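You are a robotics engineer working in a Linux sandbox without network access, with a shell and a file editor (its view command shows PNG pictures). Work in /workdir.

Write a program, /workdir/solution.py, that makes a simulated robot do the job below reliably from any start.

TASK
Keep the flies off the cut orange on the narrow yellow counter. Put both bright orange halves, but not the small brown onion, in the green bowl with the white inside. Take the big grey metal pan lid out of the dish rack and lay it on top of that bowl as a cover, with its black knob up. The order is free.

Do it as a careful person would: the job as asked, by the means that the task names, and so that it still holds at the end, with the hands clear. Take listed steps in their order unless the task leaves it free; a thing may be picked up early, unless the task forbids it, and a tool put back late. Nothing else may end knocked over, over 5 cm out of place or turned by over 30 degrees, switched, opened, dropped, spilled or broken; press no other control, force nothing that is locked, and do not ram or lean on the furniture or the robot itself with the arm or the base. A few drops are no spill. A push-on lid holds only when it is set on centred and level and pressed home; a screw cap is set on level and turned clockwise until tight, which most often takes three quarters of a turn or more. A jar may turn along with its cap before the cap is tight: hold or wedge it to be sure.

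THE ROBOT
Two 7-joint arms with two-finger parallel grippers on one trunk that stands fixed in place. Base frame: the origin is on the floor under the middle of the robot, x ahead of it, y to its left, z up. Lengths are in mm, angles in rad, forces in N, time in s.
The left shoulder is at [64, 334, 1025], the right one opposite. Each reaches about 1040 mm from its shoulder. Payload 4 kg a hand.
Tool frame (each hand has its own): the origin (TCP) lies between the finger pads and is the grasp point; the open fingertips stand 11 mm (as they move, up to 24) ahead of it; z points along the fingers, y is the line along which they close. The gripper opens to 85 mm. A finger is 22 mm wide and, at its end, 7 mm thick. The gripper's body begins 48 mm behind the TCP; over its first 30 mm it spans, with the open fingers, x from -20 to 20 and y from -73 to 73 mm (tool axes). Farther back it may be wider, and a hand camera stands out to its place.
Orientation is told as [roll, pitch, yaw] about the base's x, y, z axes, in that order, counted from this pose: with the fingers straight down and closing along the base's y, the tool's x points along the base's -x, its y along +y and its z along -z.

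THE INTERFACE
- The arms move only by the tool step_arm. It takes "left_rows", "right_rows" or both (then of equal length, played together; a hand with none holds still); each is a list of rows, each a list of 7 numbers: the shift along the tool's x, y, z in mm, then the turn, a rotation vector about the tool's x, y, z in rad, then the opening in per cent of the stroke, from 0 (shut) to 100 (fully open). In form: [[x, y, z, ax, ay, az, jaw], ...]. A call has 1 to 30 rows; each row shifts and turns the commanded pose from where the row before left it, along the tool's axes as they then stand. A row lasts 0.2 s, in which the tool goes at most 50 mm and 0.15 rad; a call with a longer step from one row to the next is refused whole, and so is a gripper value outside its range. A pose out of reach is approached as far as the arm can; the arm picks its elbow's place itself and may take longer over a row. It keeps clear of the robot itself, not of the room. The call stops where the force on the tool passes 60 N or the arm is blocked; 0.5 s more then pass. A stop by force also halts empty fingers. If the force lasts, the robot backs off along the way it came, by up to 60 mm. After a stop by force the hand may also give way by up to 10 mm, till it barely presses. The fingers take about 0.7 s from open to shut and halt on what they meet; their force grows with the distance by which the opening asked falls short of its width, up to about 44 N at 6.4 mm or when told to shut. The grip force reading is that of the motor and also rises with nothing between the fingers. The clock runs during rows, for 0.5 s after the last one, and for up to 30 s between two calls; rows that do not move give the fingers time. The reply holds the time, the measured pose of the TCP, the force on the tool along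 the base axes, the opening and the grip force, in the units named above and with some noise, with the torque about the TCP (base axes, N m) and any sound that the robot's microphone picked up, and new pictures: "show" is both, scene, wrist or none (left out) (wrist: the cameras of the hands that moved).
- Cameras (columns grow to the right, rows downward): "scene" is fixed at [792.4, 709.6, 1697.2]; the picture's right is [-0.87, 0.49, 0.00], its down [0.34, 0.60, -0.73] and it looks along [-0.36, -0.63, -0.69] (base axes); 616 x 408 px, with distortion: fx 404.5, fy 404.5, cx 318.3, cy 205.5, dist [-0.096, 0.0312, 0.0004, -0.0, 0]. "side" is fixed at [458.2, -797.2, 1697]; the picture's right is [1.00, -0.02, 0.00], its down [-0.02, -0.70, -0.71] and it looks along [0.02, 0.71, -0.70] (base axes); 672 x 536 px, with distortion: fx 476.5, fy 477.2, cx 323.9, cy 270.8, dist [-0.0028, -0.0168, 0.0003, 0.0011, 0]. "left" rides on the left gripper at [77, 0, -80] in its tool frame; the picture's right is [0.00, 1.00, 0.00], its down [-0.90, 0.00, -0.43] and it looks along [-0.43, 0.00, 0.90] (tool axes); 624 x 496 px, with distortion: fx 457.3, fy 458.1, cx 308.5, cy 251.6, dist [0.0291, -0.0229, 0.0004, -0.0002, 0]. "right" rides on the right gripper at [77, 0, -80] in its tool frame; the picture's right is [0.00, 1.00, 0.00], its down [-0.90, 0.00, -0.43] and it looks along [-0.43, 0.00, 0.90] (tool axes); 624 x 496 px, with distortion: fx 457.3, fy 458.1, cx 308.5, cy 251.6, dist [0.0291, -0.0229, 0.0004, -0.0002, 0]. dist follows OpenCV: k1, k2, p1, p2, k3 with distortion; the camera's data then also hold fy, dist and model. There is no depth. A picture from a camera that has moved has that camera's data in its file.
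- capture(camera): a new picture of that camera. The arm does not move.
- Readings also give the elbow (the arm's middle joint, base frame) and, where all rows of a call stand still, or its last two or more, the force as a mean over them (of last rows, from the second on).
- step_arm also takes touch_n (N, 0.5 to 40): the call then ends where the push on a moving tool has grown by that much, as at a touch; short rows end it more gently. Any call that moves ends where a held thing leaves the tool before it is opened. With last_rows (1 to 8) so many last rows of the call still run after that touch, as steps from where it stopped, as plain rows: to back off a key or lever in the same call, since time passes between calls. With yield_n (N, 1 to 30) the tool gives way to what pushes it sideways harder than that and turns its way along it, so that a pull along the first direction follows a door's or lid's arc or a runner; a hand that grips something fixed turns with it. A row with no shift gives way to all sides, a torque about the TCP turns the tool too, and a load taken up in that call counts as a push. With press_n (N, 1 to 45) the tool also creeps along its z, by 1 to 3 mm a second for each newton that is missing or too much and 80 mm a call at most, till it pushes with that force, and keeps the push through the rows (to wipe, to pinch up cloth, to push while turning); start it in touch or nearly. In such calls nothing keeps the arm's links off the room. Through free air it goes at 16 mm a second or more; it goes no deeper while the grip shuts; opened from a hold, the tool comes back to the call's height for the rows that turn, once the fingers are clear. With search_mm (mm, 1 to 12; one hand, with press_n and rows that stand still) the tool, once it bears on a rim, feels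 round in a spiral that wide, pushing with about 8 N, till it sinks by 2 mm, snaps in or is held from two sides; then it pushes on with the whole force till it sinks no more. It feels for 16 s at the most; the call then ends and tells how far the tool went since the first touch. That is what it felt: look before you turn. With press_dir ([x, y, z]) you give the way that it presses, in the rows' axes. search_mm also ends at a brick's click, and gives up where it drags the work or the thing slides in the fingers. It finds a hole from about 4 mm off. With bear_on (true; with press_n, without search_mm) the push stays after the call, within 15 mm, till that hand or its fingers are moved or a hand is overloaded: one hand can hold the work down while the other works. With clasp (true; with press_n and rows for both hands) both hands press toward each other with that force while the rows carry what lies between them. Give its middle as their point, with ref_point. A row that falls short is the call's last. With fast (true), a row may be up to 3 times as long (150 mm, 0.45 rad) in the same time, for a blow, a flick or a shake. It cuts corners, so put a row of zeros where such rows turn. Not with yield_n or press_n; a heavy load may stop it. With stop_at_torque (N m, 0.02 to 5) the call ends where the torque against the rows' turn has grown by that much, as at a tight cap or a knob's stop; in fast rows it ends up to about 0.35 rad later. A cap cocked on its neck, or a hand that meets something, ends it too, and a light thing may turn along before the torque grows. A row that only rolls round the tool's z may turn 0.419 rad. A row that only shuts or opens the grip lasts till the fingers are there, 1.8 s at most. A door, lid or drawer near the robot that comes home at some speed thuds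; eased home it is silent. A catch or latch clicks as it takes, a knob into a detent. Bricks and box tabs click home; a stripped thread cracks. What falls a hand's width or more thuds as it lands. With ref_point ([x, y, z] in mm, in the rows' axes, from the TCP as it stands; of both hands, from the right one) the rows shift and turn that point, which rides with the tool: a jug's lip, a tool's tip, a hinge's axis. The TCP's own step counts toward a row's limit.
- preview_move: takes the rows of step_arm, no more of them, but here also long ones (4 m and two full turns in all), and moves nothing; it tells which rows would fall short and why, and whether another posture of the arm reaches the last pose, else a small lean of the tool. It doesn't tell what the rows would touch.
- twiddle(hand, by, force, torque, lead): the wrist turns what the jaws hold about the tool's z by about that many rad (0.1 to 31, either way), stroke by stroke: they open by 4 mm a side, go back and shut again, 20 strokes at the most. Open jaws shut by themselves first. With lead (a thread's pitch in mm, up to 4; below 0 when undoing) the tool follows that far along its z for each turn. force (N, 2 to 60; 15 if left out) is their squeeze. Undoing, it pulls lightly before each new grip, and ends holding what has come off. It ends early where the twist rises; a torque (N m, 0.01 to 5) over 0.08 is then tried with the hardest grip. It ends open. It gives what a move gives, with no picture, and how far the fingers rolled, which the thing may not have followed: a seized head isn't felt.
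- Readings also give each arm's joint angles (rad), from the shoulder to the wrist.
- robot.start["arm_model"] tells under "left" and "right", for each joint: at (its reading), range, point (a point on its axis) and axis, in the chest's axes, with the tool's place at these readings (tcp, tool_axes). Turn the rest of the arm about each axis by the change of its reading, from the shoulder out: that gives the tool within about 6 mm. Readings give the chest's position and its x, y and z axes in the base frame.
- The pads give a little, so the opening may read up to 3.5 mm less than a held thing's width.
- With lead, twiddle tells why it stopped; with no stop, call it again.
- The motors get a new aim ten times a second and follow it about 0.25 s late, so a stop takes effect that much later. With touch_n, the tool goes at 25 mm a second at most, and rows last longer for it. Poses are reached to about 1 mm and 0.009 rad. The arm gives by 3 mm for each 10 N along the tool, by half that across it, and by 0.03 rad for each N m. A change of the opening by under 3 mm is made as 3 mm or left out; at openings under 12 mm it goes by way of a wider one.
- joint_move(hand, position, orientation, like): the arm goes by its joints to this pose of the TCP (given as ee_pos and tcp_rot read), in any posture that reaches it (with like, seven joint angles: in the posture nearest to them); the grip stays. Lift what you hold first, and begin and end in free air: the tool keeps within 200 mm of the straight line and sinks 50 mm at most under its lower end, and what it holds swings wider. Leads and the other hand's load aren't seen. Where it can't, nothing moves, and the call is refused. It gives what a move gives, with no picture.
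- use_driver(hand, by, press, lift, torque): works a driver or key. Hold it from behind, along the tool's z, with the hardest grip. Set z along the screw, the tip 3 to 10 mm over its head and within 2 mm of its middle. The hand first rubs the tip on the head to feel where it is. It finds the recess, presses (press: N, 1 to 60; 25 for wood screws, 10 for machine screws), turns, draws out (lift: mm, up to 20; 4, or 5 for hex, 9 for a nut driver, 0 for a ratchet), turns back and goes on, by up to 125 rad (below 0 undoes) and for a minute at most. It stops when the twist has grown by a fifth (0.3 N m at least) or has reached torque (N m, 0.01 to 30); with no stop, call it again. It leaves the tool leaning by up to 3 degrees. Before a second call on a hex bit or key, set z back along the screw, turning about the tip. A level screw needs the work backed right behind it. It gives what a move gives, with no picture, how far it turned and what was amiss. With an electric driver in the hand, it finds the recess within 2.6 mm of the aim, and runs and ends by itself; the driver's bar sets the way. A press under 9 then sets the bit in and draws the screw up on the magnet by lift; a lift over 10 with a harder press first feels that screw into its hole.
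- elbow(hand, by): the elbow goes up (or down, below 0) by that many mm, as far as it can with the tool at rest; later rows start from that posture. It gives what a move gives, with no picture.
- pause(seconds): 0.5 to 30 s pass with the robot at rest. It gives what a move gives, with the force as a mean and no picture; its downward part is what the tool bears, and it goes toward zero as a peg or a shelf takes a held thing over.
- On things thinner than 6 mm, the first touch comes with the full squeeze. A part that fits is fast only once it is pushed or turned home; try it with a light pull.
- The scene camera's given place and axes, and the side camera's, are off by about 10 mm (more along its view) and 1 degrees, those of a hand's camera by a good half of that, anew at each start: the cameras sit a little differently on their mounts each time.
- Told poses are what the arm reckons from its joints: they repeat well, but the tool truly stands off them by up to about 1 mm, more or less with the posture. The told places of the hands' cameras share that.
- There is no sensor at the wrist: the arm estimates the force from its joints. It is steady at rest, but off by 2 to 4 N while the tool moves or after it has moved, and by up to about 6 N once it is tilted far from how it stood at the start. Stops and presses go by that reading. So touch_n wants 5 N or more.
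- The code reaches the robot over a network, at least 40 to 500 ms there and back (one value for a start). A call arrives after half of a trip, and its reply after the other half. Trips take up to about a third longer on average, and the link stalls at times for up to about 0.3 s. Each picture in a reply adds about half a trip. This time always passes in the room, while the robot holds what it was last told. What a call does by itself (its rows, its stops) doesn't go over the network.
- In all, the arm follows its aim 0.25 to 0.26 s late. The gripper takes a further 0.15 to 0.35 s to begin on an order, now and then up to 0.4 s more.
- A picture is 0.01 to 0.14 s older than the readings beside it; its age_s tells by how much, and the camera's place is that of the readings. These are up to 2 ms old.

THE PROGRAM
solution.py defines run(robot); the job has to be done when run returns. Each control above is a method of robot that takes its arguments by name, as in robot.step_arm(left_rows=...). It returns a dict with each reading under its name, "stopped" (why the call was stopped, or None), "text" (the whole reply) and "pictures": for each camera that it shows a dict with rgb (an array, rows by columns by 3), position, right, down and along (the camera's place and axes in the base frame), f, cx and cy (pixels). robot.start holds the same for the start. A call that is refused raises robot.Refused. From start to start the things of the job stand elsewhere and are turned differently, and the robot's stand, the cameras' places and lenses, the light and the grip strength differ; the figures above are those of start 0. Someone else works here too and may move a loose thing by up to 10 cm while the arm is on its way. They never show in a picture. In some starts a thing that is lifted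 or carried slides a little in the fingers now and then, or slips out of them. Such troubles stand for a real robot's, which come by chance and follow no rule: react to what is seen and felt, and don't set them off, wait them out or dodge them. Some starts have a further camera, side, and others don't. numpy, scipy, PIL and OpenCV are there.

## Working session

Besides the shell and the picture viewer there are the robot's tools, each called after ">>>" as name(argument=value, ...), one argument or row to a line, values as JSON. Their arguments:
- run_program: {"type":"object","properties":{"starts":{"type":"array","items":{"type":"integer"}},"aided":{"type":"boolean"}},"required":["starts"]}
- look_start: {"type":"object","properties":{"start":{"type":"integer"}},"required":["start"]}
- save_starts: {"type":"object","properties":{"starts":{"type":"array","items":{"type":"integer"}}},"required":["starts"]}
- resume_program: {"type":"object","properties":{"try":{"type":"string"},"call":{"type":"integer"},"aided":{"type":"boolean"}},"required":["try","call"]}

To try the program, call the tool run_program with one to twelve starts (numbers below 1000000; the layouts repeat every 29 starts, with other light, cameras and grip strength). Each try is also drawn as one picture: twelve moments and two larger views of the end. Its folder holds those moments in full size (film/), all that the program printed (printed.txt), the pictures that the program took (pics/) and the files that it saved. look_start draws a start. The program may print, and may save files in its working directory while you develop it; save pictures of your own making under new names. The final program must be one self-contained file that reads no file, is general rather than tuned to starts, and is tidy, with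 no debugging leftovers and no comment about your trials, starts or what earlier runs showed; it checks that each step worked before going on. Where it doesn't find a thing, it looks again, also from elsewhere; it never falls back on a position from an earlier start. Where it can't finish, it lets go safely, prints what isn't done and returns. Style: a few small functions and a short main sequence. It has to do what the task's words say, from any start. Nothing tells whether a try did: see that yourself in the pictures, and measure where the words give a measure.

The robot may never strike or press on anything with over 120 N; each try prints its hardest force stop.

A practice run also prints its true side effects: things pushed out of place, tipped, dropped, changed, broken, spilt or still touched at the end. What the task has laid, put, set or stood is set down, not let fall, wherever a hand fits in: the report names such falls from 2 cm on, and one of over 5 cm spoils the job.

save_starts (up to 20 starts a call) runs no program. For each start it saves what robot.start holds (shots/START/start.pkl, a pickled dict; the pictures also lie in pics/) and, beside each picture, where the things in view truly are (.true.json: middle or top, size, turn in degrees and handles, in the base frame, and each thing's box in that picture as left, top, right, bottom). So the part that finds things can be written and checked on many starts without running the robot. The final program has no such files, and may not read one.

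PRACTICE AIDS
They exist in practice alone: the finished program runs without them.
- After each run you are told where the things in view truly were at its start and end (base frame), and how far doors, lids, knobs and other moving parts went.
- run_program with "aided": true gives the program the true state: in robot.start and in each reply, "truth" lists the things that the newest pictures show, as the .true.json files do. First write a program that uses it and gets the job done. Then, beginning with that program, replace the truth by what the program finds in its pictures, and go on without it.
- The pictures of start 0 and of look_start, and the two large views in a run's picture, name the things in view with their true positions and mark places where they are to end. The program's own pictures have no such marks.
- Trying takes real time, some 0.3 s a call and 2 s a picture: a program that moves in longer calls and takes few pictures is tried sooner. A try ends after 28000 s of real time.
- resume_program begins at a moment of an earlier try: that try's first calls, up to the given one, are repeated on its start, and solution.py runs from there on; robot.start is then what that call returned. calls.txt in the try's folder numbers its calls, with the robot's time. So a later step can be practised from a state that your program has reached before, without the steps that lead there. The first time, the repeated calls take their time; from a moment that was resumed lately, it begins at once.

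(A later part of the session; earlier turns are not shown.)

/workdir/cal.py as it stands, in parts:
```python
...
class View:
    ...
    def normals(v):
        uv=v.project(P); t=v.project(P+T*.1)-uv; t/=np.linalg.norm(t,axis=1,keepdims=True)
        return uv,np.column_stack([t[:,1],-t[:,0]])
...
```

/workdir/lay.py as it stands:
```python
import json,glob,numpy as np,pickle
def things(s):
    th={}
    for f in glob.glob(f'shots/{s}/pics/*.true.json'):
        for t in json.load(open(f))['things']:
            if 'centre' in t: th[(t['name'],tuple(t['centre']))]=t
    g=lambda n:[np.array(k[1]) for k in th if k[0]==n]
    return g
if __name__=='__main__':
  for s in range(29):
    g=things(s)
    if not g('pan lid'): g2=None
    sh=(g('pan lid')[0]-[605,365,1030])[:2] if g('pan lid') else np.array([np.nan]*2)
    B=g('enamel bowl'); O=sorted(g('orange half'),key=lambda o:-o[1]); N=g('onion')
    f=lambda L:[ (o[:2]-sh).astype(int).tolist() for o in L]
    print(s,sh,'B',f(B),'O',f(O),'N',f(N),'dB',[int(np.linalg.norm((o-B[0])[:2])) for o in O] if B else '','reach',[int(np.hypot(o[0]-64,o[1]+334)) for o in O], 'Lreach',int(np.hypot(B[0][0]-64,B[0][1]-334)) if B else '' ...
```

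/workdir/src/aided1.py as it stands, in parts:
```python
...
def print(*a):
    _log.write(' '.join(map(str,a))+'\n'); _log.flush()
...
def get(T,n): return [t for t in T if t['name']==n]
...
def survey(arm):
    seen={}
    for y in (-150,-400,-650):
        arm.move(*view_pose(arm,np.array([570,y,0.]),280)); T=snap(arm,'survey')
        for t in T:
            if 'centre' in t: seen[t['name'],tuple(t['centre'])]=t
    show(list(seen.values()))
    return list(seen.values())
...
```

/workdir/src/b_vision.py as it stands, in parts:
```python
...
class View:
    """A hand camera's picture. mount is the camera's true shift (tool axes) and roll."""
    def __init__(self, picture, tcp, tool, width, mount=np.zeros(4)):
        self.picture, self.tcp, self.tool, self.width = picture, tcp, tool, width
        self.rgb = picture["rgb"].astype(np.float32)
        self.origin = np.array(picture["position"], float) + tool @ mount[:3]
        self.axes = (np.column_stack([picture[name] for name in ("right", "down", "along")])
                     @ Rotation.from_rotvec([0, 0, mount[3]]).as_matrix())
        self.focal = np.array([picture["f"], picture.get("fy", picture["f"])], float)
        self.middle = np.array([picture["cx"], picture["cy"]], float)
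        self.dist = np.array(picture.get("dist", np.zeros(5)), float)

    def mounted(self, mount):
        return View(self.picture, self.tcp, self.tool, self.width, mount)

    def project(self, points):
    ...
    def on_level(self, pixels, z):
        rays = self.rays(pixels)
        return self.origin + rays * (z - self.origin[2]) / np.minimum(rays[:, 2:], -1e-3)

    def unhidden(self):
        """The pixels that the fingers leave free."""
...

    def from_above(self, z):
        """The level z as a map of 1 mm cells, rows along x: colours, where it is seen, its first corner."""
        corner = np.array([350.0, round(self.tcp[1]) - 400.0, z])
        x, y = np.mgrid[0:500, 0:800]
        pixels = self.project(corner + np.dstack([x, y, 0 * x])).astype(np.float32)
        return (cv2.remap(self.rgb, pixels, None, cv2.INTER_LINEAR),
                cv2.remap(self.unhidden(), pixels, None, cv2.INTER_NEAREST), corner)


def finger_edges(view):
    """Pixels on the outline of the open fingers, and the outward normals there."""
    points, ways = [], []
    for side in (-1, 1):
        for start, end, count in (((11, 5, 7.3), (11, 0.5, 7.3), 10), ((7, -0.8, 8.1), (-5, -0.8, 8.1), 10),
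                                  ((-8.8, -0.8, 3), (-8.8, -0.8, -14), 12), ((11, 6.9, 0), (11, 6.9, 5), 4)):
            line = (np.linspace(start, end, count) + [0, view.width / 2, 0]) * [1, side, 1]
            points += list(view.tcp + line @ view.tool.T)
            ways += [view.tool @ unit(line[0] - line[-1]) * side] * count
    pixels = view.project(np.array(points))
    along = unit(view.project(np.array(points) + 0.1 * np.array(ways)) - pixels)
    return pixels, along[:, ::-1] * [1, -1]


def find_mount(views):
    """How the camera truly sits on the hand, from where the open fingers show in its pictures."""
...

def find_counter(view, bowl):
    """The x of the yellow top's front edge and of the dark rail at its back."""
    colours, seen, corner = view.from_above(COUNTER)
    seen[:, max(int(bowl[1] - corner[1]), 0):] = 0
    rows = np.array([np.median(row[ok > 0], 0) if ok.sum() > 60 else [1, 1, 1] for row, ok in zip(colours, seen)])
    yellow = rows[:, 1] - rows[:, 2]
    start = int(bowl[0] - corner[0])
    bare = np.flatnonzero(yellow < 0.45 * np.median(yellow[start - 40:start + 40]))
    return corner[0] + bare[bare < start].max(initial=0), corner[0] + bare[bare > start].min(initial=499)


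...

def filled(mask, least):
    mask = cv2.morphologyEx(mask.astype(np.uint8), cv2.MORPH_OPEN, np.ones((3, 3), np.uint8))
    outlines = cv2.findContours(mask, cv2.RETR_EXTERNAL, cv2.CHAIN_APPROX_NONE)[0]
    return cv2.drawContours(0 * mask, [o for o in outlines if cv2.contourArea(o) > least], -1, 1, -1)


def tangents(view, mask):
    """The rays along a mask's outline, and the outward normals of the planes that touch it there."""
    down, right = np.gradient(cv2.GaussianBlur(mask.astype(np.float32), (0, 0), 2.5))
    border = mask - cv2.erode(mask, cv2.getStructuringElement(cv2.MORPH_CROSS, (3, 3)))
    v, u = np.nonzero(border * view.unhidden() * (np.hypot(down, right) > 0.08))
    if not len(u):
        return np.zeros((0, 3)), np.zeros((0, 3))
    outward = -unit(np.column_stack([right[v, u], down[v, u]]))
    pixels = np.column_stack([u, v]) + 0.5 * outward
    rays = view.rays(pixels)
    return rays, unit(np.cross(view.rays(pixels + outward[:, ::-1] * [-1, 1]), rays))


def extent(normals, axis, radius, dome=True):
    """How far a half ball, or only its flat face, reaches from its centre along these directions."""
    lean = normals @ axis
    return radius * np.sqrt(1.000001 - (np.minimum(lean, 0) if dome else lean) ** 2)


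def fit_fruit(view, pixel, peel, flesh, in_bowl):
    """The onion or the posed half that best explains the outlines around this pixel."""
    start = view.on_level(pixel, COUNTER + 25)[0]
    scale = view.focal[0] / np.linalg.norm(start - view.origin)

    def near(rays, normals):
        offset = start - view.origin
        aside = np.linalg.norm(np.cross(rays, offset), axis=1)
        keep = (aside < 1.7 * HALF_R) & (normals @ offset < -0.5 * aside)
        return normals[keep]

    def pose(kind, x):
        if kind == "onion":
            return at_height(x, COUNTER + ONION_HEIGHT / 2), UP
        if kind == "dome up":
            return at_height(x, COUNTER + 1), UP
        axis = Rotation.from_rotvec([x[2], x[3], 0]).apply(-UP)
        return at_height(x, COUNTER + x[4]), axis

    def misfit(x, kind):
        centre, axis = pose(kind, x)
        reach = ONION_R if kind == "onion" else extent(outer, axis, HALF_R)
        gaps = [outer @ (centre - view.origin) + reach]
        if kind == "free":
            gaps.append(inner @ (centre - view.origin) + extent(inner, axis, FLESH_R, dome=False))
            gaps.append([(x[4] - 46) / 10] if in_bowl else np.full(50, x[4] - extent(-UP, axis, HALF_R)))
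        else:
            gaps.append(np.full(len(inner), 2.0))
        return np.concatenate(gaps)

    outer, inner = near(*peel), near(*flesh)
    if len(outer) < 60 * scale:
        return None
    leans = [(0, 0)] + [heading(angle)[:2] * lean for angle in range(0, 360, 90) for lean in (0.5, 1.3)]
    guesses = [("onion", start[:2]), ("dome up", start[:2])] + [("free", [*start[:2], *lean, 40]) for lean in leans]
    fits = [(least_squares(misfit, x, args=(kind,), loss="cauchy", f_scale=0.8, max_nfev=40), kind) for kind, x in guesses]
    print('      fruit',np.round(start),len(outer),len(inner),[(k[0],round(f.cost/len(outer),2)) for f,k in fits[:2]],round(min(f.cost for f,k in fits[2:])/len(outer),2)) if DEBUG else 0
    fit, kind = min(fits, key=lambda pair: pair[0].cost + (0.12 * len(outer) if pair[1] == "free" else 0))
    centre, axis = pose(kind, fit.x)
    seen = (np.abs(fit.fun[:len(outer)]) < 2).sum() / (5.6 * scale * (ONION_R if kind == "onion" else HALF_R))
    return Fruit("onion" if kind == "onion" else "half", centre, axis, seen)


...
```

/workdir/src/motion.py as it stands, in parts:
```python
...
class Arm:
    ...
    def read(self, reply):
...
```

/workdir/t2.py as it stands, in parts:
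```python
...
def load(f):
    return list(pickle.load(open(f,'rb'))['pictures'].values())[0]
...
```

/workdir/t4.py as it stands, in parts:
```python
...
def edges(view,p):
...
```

View /workdir/v/m.png

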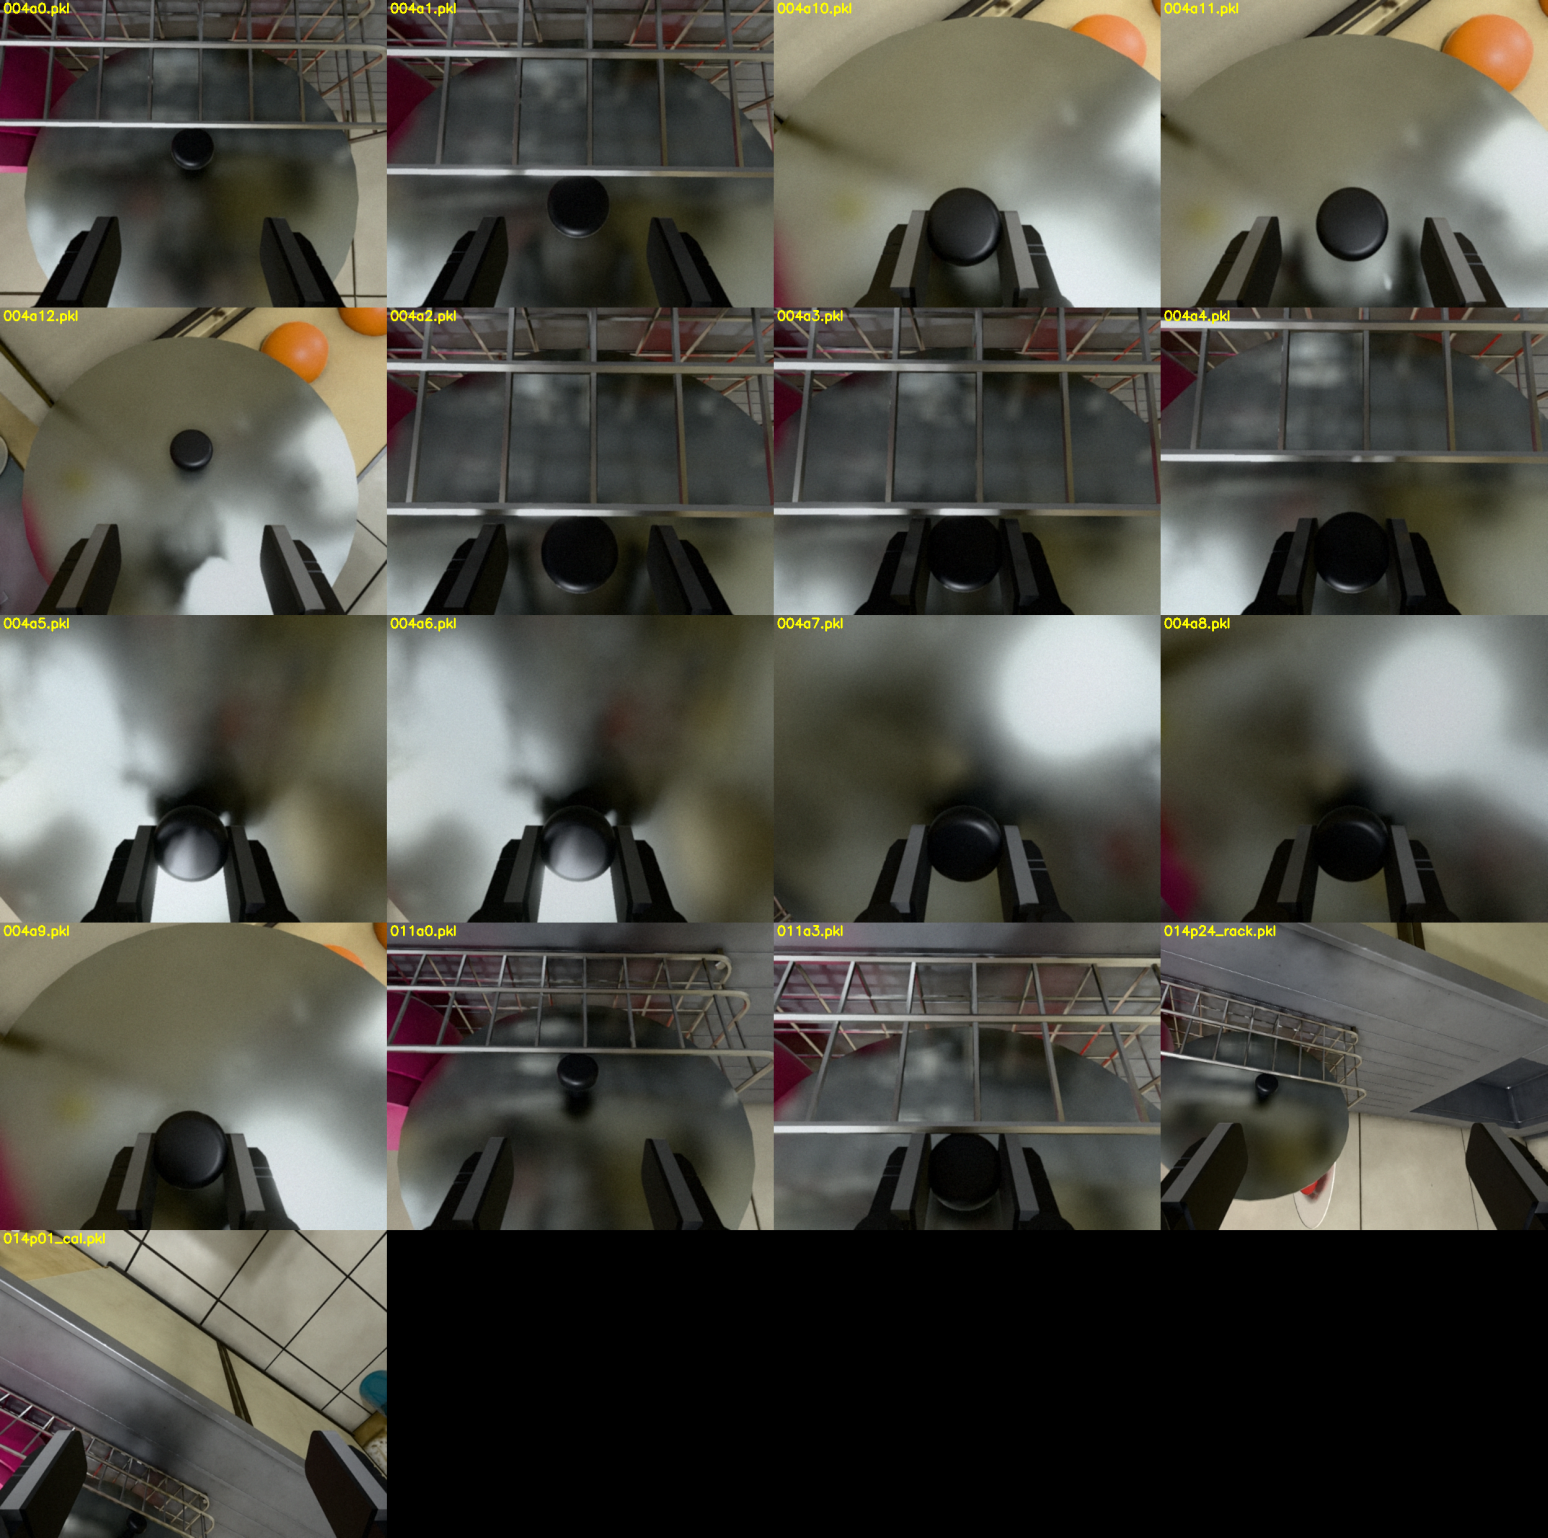

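```bash
cd /workdir; cp src/b_vision.py src/b_vision_old.py
cat > src/a_head.py <<'E'
"""Turn both orange halves cut side up, nest them in the green bowl and cover it with the pan lid.

Two halves lying on their cut faces stand higher than the bowl's rim, so each is turned over first.
Lengths are in mm, angles in degrees, places in the base frame.
"""
from collections import namedtuple

import cv2
import numpy as np
from scipy.ndimage import gaussian_filter, map_coordinates, maximum_filter
from scipy.optimize import least_squares
from scipy.spatial.transform import Rotation

COUNTER = 895.0
RIM = COUNTER + 61.0
BOWL_R, BOWL_WHITE_R = 75.0, 71.5
HALF_R, FLESH_R = 37.0, 33.0
ONION_R, ONION_HEIGHT = 28.0, 52.0
KNOB_R, KNOB_HEIGHT = 14.0, 40.0
OPEN = 85.0
AHEAD, LEFT, UP = np.eye(3)
SHOULDER = {"left": np.array([64.0, 334.0, 1025.0]), "right": np.array([64.0, -334.0, 1025.0])}

# With pitch 0 the fingers point down and the camera is behind them, as seen along the yaw.
# A pitch below 0 swings the fingers along the yaw, one above 0 against it.
Pose = namedtuple("Pose", "pos pitch yaw")
# A half's centre is that of its cut face, and its axis points from there to the top of its dome.
Fruit = namedtuple("Fruit", "kind centre axis seen")
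# front and back are the x of the counter's edges.
Scene = namedtuple("Scene", "bowl fruit front back")


class Trouble(Exception):
    """A step did not work."""


def turned(pitch, yaw, roll=0.0):
    return Rotation.from_euler("xyz", [roll, pitch, yaw], degrees=True).as_matrix() @ np.diag([-1.0, 1.0, -1.0])


def heading(degrees):
    return np.array([np.cos(np.radians(degrees)), np.sin(np.radians(degrees)), 0.0])


def bearing(vector):
    return float(np.degrees(np.arctan2(vector[1], vector[0])))


def unit(vectors):
    return vectors / np.linalg.norm(vectors, axis=-1, keepdims=True)


def at_height(point, z):
    return np.array([point[0], point[1], z])


def apart(p, q):
    return float(np.hypot(p[0] - q[0], p[1] - q[1]))


def tilt(half):
    """0 when it lies on its cut face, 180 when that face is up."""
    return float(np.degrees(np.arccos(np.clip(half.axis[2], -1, 1))))


def extent(ways, axis, radius, dome=True):
    """How far a half ball, or only its flat face, reaches from its centre along these directions."""
    lean = ways @ axis
    return radius * np.sqrt(1.000001 - (np.minimum(lean, 0) if dome else lean) ** 2)


def tip_ahead(width):
    """How far the fingertips stand ahead of the TCP at this opening."""
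    return np.sqrt(57.15 ** 2 - (width / 2 - 4.9) ** 2) - 32


def shifted(pose, by):
    return pose._replace(pos=pose.pos + by)


def backed(pose, by):
    """The pose drawn back along the fingers."""
    return shifted(pose, -by * turned(pose.pitch, pose.yaw)[:, 2])
E
python3 - <<'E'
s=open('/workdir/src/b_vision_old.py').read()
import re
s=re.sub(r"\n +print\(.*if DEBUG else 0","",s)
a=s.index("    def from_above"); b=s.index("def finger_edges")
s=s[:a]+'''    def sample(self, points):
        """The colours at a grid of points, and which of them are in sight."""
        pixels = self.project(points).astype(np.float32)
        return (cv2.remap(self.rgb, pixels, None, cv2.INTER_LINEAR),
                cv2.erode(cv2.remap(self.free, pixels, None, cv2.INTER_NEAREST), np.ones((7, 7), np.uint8)))

    def from_above(self, z):
        """The level z as a map of 1 mm cells, rows along x: colours, what is in sight, its first corner."""
        corner = np.array([350.0, round(self.tcp[1]) - 400.0, z])
        x, y = np.mgrid[0:500, 0:800]
        return *self.sample(corner + np.dstack([x, y, 0 * x])), corner


'''+s[b:]
s=s.replace('''        self.dist = np.array(picture.get("dist", np.zeros(5)), float)
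''','''        self.dist = np.array(picture.get("dist", np.zeros(5)), float)
        self.free = self.unhidden()
''')
a=s.index("def find_counter"); b=s.index("def filled")
s=s[:a]+'''def find_counter(views):
    """The x of the yellow top's front edge and of the dark rail at its back."""
    maps = [view.from_above(COUNTER) for view in views]
    colours, seen = (np.hstack([one[k] for one in maps]) for k in (0, 1))
    yellow = (colours[..., 1] - colours[..., 2]) / (colours[..., 1] + 40)
    yellow = np.array([np.median(row[ok > 0]) if ok.sum() > 100 else 0 for row, ok in zip(yellow, seen)])
    bare = np.flatnonzero(np.pad(yellow < 0.65 * np.percentile(yellow, 75), 1, constant_values=True))
    widest = np.diff(bare).argmax()
    return maps[0][2][0] + bare[widest:widest + 2]


def ring_votes(slope, radius, blur):
    """For each cell, how well the slopes on a circle around it point outward."""
    reach = int(radius + 3 * blur)
    cells = np.dstack(np.mgrid[-reach:reach + 1, -reach:reach + 1]).astype(np.float32)
    away = np.linalg.norm(cells, axis=2)
    ring = np.exp(-((away - radius) / blur) ** 2)
    ring /= ring.sum() * np.maximum(away, 1)
    return sum(cv2.filter2D(slope[..., k], -1, ring * cells[..., k], borderType=cv2.BORDER_CONSTANT) for k in (0, 1))


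def fit_rim(view):
    """The circle where a white inside meets a green rim: the share of it that shows, and its middle."""
    colours, seen, corner = view.from_above(RIM)
    red, green, blue = cv2.GaussianBlur(colours, (0, 0), 0.8).transpose(2, 0, 1) + 15
    greenish = cv2.dilate(np.clip(np.log(green / np.maximum(red, blue)) / 0.12, 0, 1), np.ones((5, 5), np.uint8))
    slope = -np.dstack(np.gradient(np.log(red)))
    slope *= (greenish * seen / np.maximum(np.linalg.norm(slope, axis=2), 0.08))[..., None]
    middle = np.array(np.unravel_index(ring_votes(slope, BOWL_WHITE_R, 2).argmax(), seen.shape), float)
    spokes = np.array([heading(angle)[:2] for angle in range(0, 360, 3)])
    radii = BOWL_WHITE_R + np.arange(-5, 5.1, 0.25)
    cells = (middle + spokes[:, None] * radii[:, None]).transpose(2, 0, 1)
    drop = -np.gradient(map_coordinates(red, cells, order=1, mode="nearest"), axis=1)
    on_rim = sum(map_coordinates(slope[..., k], cells, order=1) * spokes[:, k:k + 1] for k in (0, 1)).max(1) > 0.7
    if not on_rim.any():
        return 0.0, None
    rim = (middle + spokes * radii[drop.argmax(1), None])[on_rim]
    fit = least_squares(lambda c: np.linalg.norm(rim - c, axis=1) - BOWL_WHITE_R, middle, loss="cauchy")
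    return (np.abs(fit.fun) < 2).sum() / len(spokes), corner + np.append(fit.x, 0)


def find_bowl(views):
    """The middle of the bowl's rim, or None."""
    share, middle = max(map(fit_rim, views), key=lambda rim: rim[0])
    return middle if share > 0.25 else None


def find_knob(views, near, axis, reach):
    """The black disc, square to this axis, on which the views agree; None if there is none.

    It is sought within reach of near: across the robot, square to that, and along the axis.
    """
    def votes(points):
        total = 0
        for view in views:
            colours, seen = view.sample(points)
            light = cv2.GaussianBlur(colours.max(2), (0, 0), 0.6)
            slope = np.dstack(np.gradient(np.log(light + 12)))
            slope *= (seen / np.maximum(np.linalg.norm(slope, axis=2), 0.1))[..., None]
            dark = np.clip(1.6 - cv2.blur(light, (17, 17)) / 70, 0, 1)
            total = total + np.sqrt(np.maximum(ring_votes(slope, KNOB_R, 1.2), 0) * dark)
        return (total / len(views)) ** 2

    for (across, upward, deep), step in ((reach, 4), ((5, 5, 6), 1)):
        a, b = np.mgrid[-across - 22:across + 23, -upward - 22:upward + 23]
        plane = near + a[..., None] * LEFT + b[..., None] * np.cross(axis, LEFT)
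        planes = [plane + depth * axis for depth in range(-deep, deep + 1, step)]
        scores = np.array([votes(points) for points in planes])
        k, i, j = np.unravel_index(scores.argmax(), scores.shape)
        near = planes[k][i, j]
    print('      knob', np.round(near, 1), scores.max().round(2)) if DEBUG else 0
    return near if scores.max() > 0.25 else None


'''+s[b:]
s=s.replace("view.unhidden() *","view.free *")
a=s.index("def extent")
s=s[:a]+'''def fit_fruit(view, pixel, peel, flesh, in_bowl):
    """The onion or the posed half that best explains the outlines around this pixel, or None."""
    start = view.on_level(pixel, COUNTER + 25)[0]
    sight = start - view.origin
    scale = view.focal[0] / np.linalg.norm(sight)

    def near(rays, normals):
        aside = np.linalg.norm(np.cross(rays, sight), axis=1)
        return normals[(aside < 1.7 * HALF_R) & (normals @ sight < -0.5 * aside)]

    def pose(kind, x):
        if kind == "tilted":
            return at_height(x, COUNTER + x[4]), Rotation.from_rotvec([x[2], x[3], 0]).apply(-UP)
        return at_height(x, COUNTER + (ONION_HEIGHT / 2 if kind == "onion" else 1)), UP

    def misfit(x, kind):
        centre, axis = pose(kind, x)
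        gaps = [outer @ (centre - view.origin) + (ONION_R if kind == "onion" else extent(outer, axis, HALF_R))]
        if kind != "tilted":
            return np.concatenate(gaps + [np.full(len(inner), 2.0)])
        gaps.append(inner @ (centre - view.origin) + extent(inner, axis, FLESH_R, dome=False))
        gaps.append([(x[4] - 46) / 10] if in_bowl else np.full(50, x[4] - extent(-UP, axis, HALF_R)))
        return np.concatenate(gaps)

    def cost(fit, kind):
        if kind != "tilted":
            return fit.cost
        axis = pose(kind, fit.x)[1]
        facing = axis @ unit(sight)
        possible = (facing > 0 if len(inner) > 50 * scale else facing < 0.35) and (in_bowl or axis[2] < 0.2)
        return fit.cost + 0.12 * len(outer) if possible else np.inf

    outer, inner = near(*peel), near(*flesh)
    if len(outer) < 60 * scale:
        return None
    leans = [(0, 0)] + [heading(angle)[:2] * lean for angle in range(0, 360, 90) for lean in (0.5, 1.3)]
    guesses = [("onion", start[:2]), ("dome up", start[:2])] + [("tilted", [*start[:2], *lean, 40]) for lean in leans]
    fits = [(least_squares(misfit, x, args=(kind,), loss="cauchy", f_scale=0.8, max_nfev=40), kind) for kind, x in guesses]
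    print('      fruit', np.round(start), len(outer), len(inner), [(k[0], round(cost(f, k) / len(outer), 2)) for f, k in fits[:2]], round(min(cost(f, k) for f, k in fits[2:]) / len(outer), 2)) if DEBUG > 1 else 0
    fit, kind = min(fits, key=lambda pair: cost(*pair))
    if (np.abs(fit.fun[:len(outer)]) < 2.5).sum() < 55 * scale:
        return None
    centre, axis = pose(kind, fit.x)
    ring = view.project(centre) + [heading(angle)[:2] * scale * (HALF_R + 4) for angle in range(0, 360, 10)]
    seen = map_coordinates(view.free, ring.T[::-1], order=0).mean() - 0.2 * unit(sight)[2]
    return Fruit("onion" if kind == "onion" else "half", centre, axis, seen)


def fruit_in(view, scene):
    """The onion and the orange halves on the counter or in the bowl, as far as this view shows them."""
    red, green, blue = cv2.GaussianBlur(view.rgb, (0, 0), 0.8).transpose(2, 0, 1)
    hue = (green - blue) / np.maximum(red - blue, 1)
    rich = (blue < 0.3 * red) & (red > 35)
    body = filled(rich & (hue < 0.66) | rich & (blue < 0.17 * red) & (hue < 0.82), 300)
    if not body.any():
        return
    peel_hue = np.percentile(hue[rich & (body > 0)], 5)
    cut = filled((cv2.erode(body, np.ones((3, 3), np.uint8)) > 0) & (hue > peel_hue + 0.13) & (blue < 0.25 * red), 200)
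    peel, flesh = tangents(view, body), tangents(view, cut)
    depth = cv2.distanceTransform(body, cv2.DIST_L2, 5)
    while depth.max() > 10:
        v, u = np.unravel_index(depth.argmax(), depth.shape)
        cv2.circle(depth, (int(u), int(v)), int(1.6 * depth.max()), 0, -1)
        spot = view.on_level((u, v), COUNTER + 30)[0]
        if scene.front - 10 < spot[0] < scene.back + 10:
            yield fit_fruit(view, (u, v), peel, flesh, apart(spot, scene.bowl) < BOWL_R)


def find_fruit(views, scene):
    """All fruit in these views; of two sightings of the same thing the fuller one is kept."""
    kept = []
    for fruit in sorted((f for view in views for f in fruit_in(view, scene) if f), key=lambda f: -f.seen):
        if all(apart(fruit.centre, other.centre) > 32 for other in kept):
            kept.append(fruit)
    return kept
'''
open('/workdir/src/b_vision.py','w').write(s)
E
cat > tv.py <<'E'
import pickle,sys,time,glob,os
DEBUG=int(os.environ.get('D',0))
exec(open('src/a_head.py').read()+open('src/b_vision.py').read())
from lay import things
def startview(s,h='right'):
    d=pickle.load(open(f'shots/{s}/start.pkl','rb')); r,p,y=np.degrees(d[h+'_tcp_rot'])
    return View(d['pictures'][h],np.array(d[h+'_ee_pos']),turned(p,y,r),d[h+'_width'])
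def runview(f):
    d=pickle.load(open(f,'rb')); return View(list(d['pictures'].values())[0],d['tcp'],d['rot'],d['width'],d.get('mount',np.zeros(4))),d.get('truth',[])
def cmp(fr,T):
    T=[t for t in T if t['name'] in('orange half','onion')]
    if not T: return f"{fr.kind[0]} {np.round(fr.centre)} t{tilt(fr):.0f}"
    t=min(T,key=lambda t:apart(t['centre'],fr.centre))
    c=fr.centre+(fr.axis*18.5 if fr.kind=='half' else 0)
    bad=(fr.kind=='onion')!=(t['name']=='onion') or abs(tilt(fr)-t['tilt'])>15
    return f"{'!!!' if bad else ''}{fr.kind[0]} t{tilt(fr):.0f}/{t['tilt']} {np.round(c-t['centre']).astype(int)} {fr.seen:.2f} |"
if __name__=='__main__':
  for s in range(40):
    g=things(s); v=startview(s); t0=time.time(); m=find_mount([v]); v=v.mounted(m)
    b=find_bowl([v]); B=g('enamel bowl'); sh=g('pan lid')[0][0]-605
    e=find_counter([v])
    T=[dict(name=n,centre=o,tilt=0) for n in('orange half','onion') for o in g(n)]
    print(s,'B',None if b is None else np.round((b-B[0])[:2],1),np.array(e)-sh,*[cmp(f,T) for f in find_fruit([v],Scene(B[0],[],460+sh,688+sh))])
E
cat > tv2.py <<'E'
from tv import *
d=sys.argv[1]
fs=sorted(glob.glob(d+'/p*.pkl'))
vs=[runview(f) for f in fs]
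sv=[v for (v,T),f in zip(vs,fs) if 'survey' in f][:3]
m=find_mount([v.mounted(np.zeros(4)) for v in sv]); sv=[v.mounted(m) for v in sv]; e=find_counter(sv); B=find_bowl(sv); print(m,e)
for f,(v,T) in zip(fs,vs):
    if any(k in f for k in('cal','rack','knob','end','left')) or (len(sys.argv)>2 and not any(k in f for k in sys.argv[2:])): continue
    v=v.mounted(m); b=find_bowl([v])
    Bt=[t['centre'] for t in T if t['name']=='enamel bowl']
    if b is not None: B=b
    print(f.split('/')[-1][:-4],'B',None if b is None else np.round((b-(Bt[0] if Bt else 0))[:2],1),*[cmp(fr,T) for fr in find_fruit([v],Scene(B,[],*e))])
E
python3 tv.py; python3 tv2.py runs/014_start15
```

```text
0 B [-2.1 -4.4] [463. 729.] h t0/0 [-1 -5  0] 1.14 |
1 B [-6.8 -4. ] [460. 720.] h t0/0 [-7 -2  0] 0.79 | h t0/0 [-8 -2  0] 0.61 |
2 B None [465. 693.] o t0/0 [-6 -2  0] 1.14 | h t0/0 [ 3 -2  0] 1.13 |
3 B [-3.8 -2.9] [461. 758.] h t0/0 [-5 -2  0] 0.99 |
4 B [ 1. -1.] [466. 733.] h t0/0 [ 1 -1  0] 1.16 | h t0/0 [0 0 0] 0.92 |
5 B [1.7 1.7] [467. 733.] h t0/0 [3 2 0] 0.72 | h t0/0 [1 3 0] 0.68 |
6 B [3.4 1. ] [468. 732.] h t0/0 [3 0 0] 1.16 |
7 B None [463. 730.] h t0/0 [-1 -1  0] 1.14 |
8 B None [460. 653.] h t0/0 [-2 -1  0] 1.14 | o t0/0 [-14   0   0] 1.13 | h t0/0 [-4 -2  0] 0.73 |
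9 B [0.7 5.3] [466. 719.] h t0/0 [4 6 0] 1.14 |
10 B [-1.1  0.7] [464. 728.] h t0/0 [1 1 0] 1.18 | h t0/0 [-1  3  0] 0.96 |
11 B [-0.6 -4.2] [464. 688.] h t0/0 [ 1 -5  0] 1.14 |
12 B [-2.6  1. ] [463. 743.] h t0/0 [-2  3  0] 1.16 | h t0/0 [-3  4  0] 0.44 |
13 B [ 0.9 -0.5] [465. 729.] h t0/0 [ 1 -1  0] 1.15 |
14 B None [457. 657.] o t0/0 [-20   0   0] 1.13 | h t0/0 [-8 -1  0] 0.72 |
15 B [ 1.4 -1. ] [466. 747.] h t0/0 [1 0 0] 1.02 | !!!h t106/0 [-5 21  6] 0.55 |
16 B [ 2.5 -1.1] [468. 747.] !!!o t0/0 [-13  13   7] 0.72 | h t0/0 [ 0 -3  0] 0.44 |
17 B [ 4.3 -3.5] [470. 690.] h t0/0 [ 9 -6  0] 0.68 | h t0/0 [ 5 -7  0] 0.58 |
18 B [-1.9 -0.7] [464. 722.] h t0/0 [-1  0  0] 1.16 | h t0/0 [-1  1  0] 0.72 |
19 B [-2.   1.1] [463. 729.] h t0/0 [-1  1  0] 1.15 |
20 B None [464. 660.] !!!o t0/0 [ -44 -169    7] 1.13 | h t0/0 [ 1 -1  0] 1.12 |
21 B None [467. 734.] h t0/0 [ 2 -5  0] 1.16 | h t0/0 [ 2 -7  0] 0.67 |
22 B None [466. 618.] h t0/0 [ 3 -2  0] 1.13 | h t0/0 [ 3 -2  0] 0.54 | !!!h t87/0 [  24 -123   19] 0.45 |
23 B [ 1.6 -2.2] [584. 736.] h t0/0 [ 3 -3  0] 1.16 | h t0/0 [ 2 -2  0] 1.15 |
24 B None [464. 729.] h t0/0 [0 2 0] 0.99 |
25 B [-3.5  0. ] [462. 723.] h t0/0 [-3  1  0] 1.16 | h t0/0 [-4  3  0] 0.59 |
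26 B [-8.   1.2] [458. 728.] h t0/0 [-7  3  0] 1.15 | h t0/0 [-6  6  0] 0.61 |
27 B [-0.9 -1.9] [465. 723.] h t0/0 [ 0 -1  0] 1.17 | h t0/0 [-1 -1  0] 0.76 | !!!h t89/0 [-18  -4  11] 0.42 |
28 B [-3.8  0.6] [463. 719.] h t0/0 [-5  1  0] 0.51 |
29 B [-6.6  2.5] [463. 723.] h t0/0 [-2  4  0] 1.15 |
30 B [ 2.6 -0. ] [468. 619.] h t0/0 [5 0 0] 0.61 |
31 B None [468. 732.] o t0/0 [-3 -2  0] 1.14 | h t0/0 [ 6 -1  0] 1.13 |
32 B [-4.3  0.2] [461. 725.] h t0/0 [-4  3  0] 1.02 |
33 B [ 1.  -2.3] [466. 731.] h t0/0 [ 2 -2  0] 1.17 | h t0/0 [ 1 -2  0] 1.17 | !!!h t103/0 [-8 20  7] 0.61 |
34 B [-0.8 -2.2] [464. 728.] h t0/0 [ 0 -2  0] 1.17 | h t0/0 [0 0 0] 1.02 | h t0/0 [  87 -121    0] 0.55 |
35 B [-2.1 -2.9] [464. 729.] h t0/0 [-1 -3  0] 1.16 | h t0/0 [-2 -3  0] 0.69 |
36 B None [461. 730.] h t0/0 [-4 -1  0] 1.14 |
37 B [ 0.4 -2. ] [466. 728.] h t0/0 [ 1 -2  0] 1.11 | h t0/0 [ 1 -1  0] 0.87 |
38 B [-0.9 -3.9] [464. 754.] h t0/0 [ 1 -4  0] 1.15 |
39 B [-3.6  1.5] [462. 587.] h t0/0 [-2  2  0] 1.17 | h t0/0 [-3  3  0] 0.70 |
[ 4.0106369  -7.01169931 -1.26312355  0.01044474] [515. 851.]
p02_survey B [1.6 0.2] h t0/0 [ 1 -1  0] 1.16 | h t0/0 [1 0 0] 0.52 |
p03_survey B None h t0/0 [ 1 -1  0] 1.19 | o t0/0 [-2  1  0] 1.16 | h t0/0 [ 1 -1  0] 1.16 |
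p04_survey B None o t0/0 [-1 -1  0] 1.00 | h t0/0 [ 1 -1  0] 0.56 |
p05_pre B None h t0/0 [1 0 0] 1.09 | h t0/0 [0 0 0] 0.96 | o t0/0 [-3  6  0] 0.96 |
p06_held B [-1.9 -2. ]
p07_flipped B None h t0/0 [ 1 -1  0] 1.16 | h t0/0 [ 0 -1  0] 1.14 |
p08_pre B None h t0/0 [0 0 0] 1.10 | h t0/0 [ 0 -1  0] 0.96 |
p09_held B [-1.6 -1.7] h t95/96 [ 11   8 -17] 1.18 |
p10_flipped B None h t94/104 [-2 -1  5] 1.19 | h t0/0 [-1  1  0] 1.14 |
p11_pre2 B None h t105/104 [ 0 -1  1] 1.18 | h t0/0 [1 1 0] 0.46 |
p12_over B [-1.4  0.6] h t108/104 [-1 -1  0] 0.53 |
p13_in B [0.6 0. ] !!!h t0/104 [ 10 -11 -12] 0.63 |
p14_pre B None h t0/0 [0 0 0] 0.96 | o t0/0 [-7  5  0] 0.50 |
p15_held B None o t0/0 [-2 -2  0] 1.15 | h t0/0 [-2  0  0] 1.12 | !!!o t0/104 [ 1  4 -5] 1.08 |
p16_flipped B None o t0/0 [-3 -2  0] 1.16 | h t0/0 [-1  0  0] 1.14 | !!!o t0/104 [ 4 -2 -5] 0.52 |
p17_pre B None h t0/0 [1 1 0] 0.96 |
p18_held B None
p19_flipped B None h t176/180 [0 0 0] 1.19 | o t0/0 [-7 -1  0] 0.72 |
p20_pre2 B None h t178/180 [0 0 0] 1.18 | o t0/0 [-7 -1  0] 0.61 |
p21_over B [-1.   1.1] !!!o t0/180 [-23 -31 -69] 1.16 |
p22_in B [ 0.8 -0.3] h t177/180 [ 3  0 -3] 1.18 | h t108/104 [ 0 -1  0] 0.63 |
p23_watch B [-0.8  0.6] !!!h t0/104 [-13  15 -12] 1.19 |
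p27_hover B [-0.7  0.7] h t104/104 [1 1 2] 1.11 |
```

```bash
cd /workdir; sed -i 's/possible = (facing > 0 if/possible = (facing > -0.3 if/' src/b_vision.py; cat > t6.py <<'E'
from tv import *
def prof(views):
    maps=[v.from_above(COUNTER) for v in views]
    colours, seen = (np.hstack([one[k] for one in maps]) for k in (0, 1))
    return np.array([np.median(row[ok>0],0) if ok.sum()>100 else [0,0,0] for row,ok in zip(colours,seen)])
fs=sorted(glob.glob('runs/014_start15/p*survey.pkl')); m=np.array([4,-7,-1.26,.0104])
P=[prof([runview(f)[0].mounted(m) for f in fs])]
for s in (0,3,8,22,23,39,12):
    v=startview(s); P.append(prof([v.mounted(find_mount([v]))]))
im=np.full((8*140,1000,3),255,np.uint8)
for i,p in enumerate(P):
    for y,c in((p[:,0]/2,(0,0,255)),((p[:,1]-p[:,2]),(0,160,0))):
        cv2.polylines(im,[np.column_stack([np.arange(500)*2,i*140+135-y]).astype(np.int32)],False,c,1)
    cv2.line(im,(0,i*140+135),(999,i*140+135),(0,0,0))
for x in range(400,850,50): cv2.putText(im,str(x),((x-350)*2,12),0,.4,(0,0,0)); cv2.line(im,((x-350)*2,0),((x-350)*2,1200),(200,200,200))
cv2.imwrite('v/m.png',im)
E
python3 t6.py
```

```text
(no output)
```

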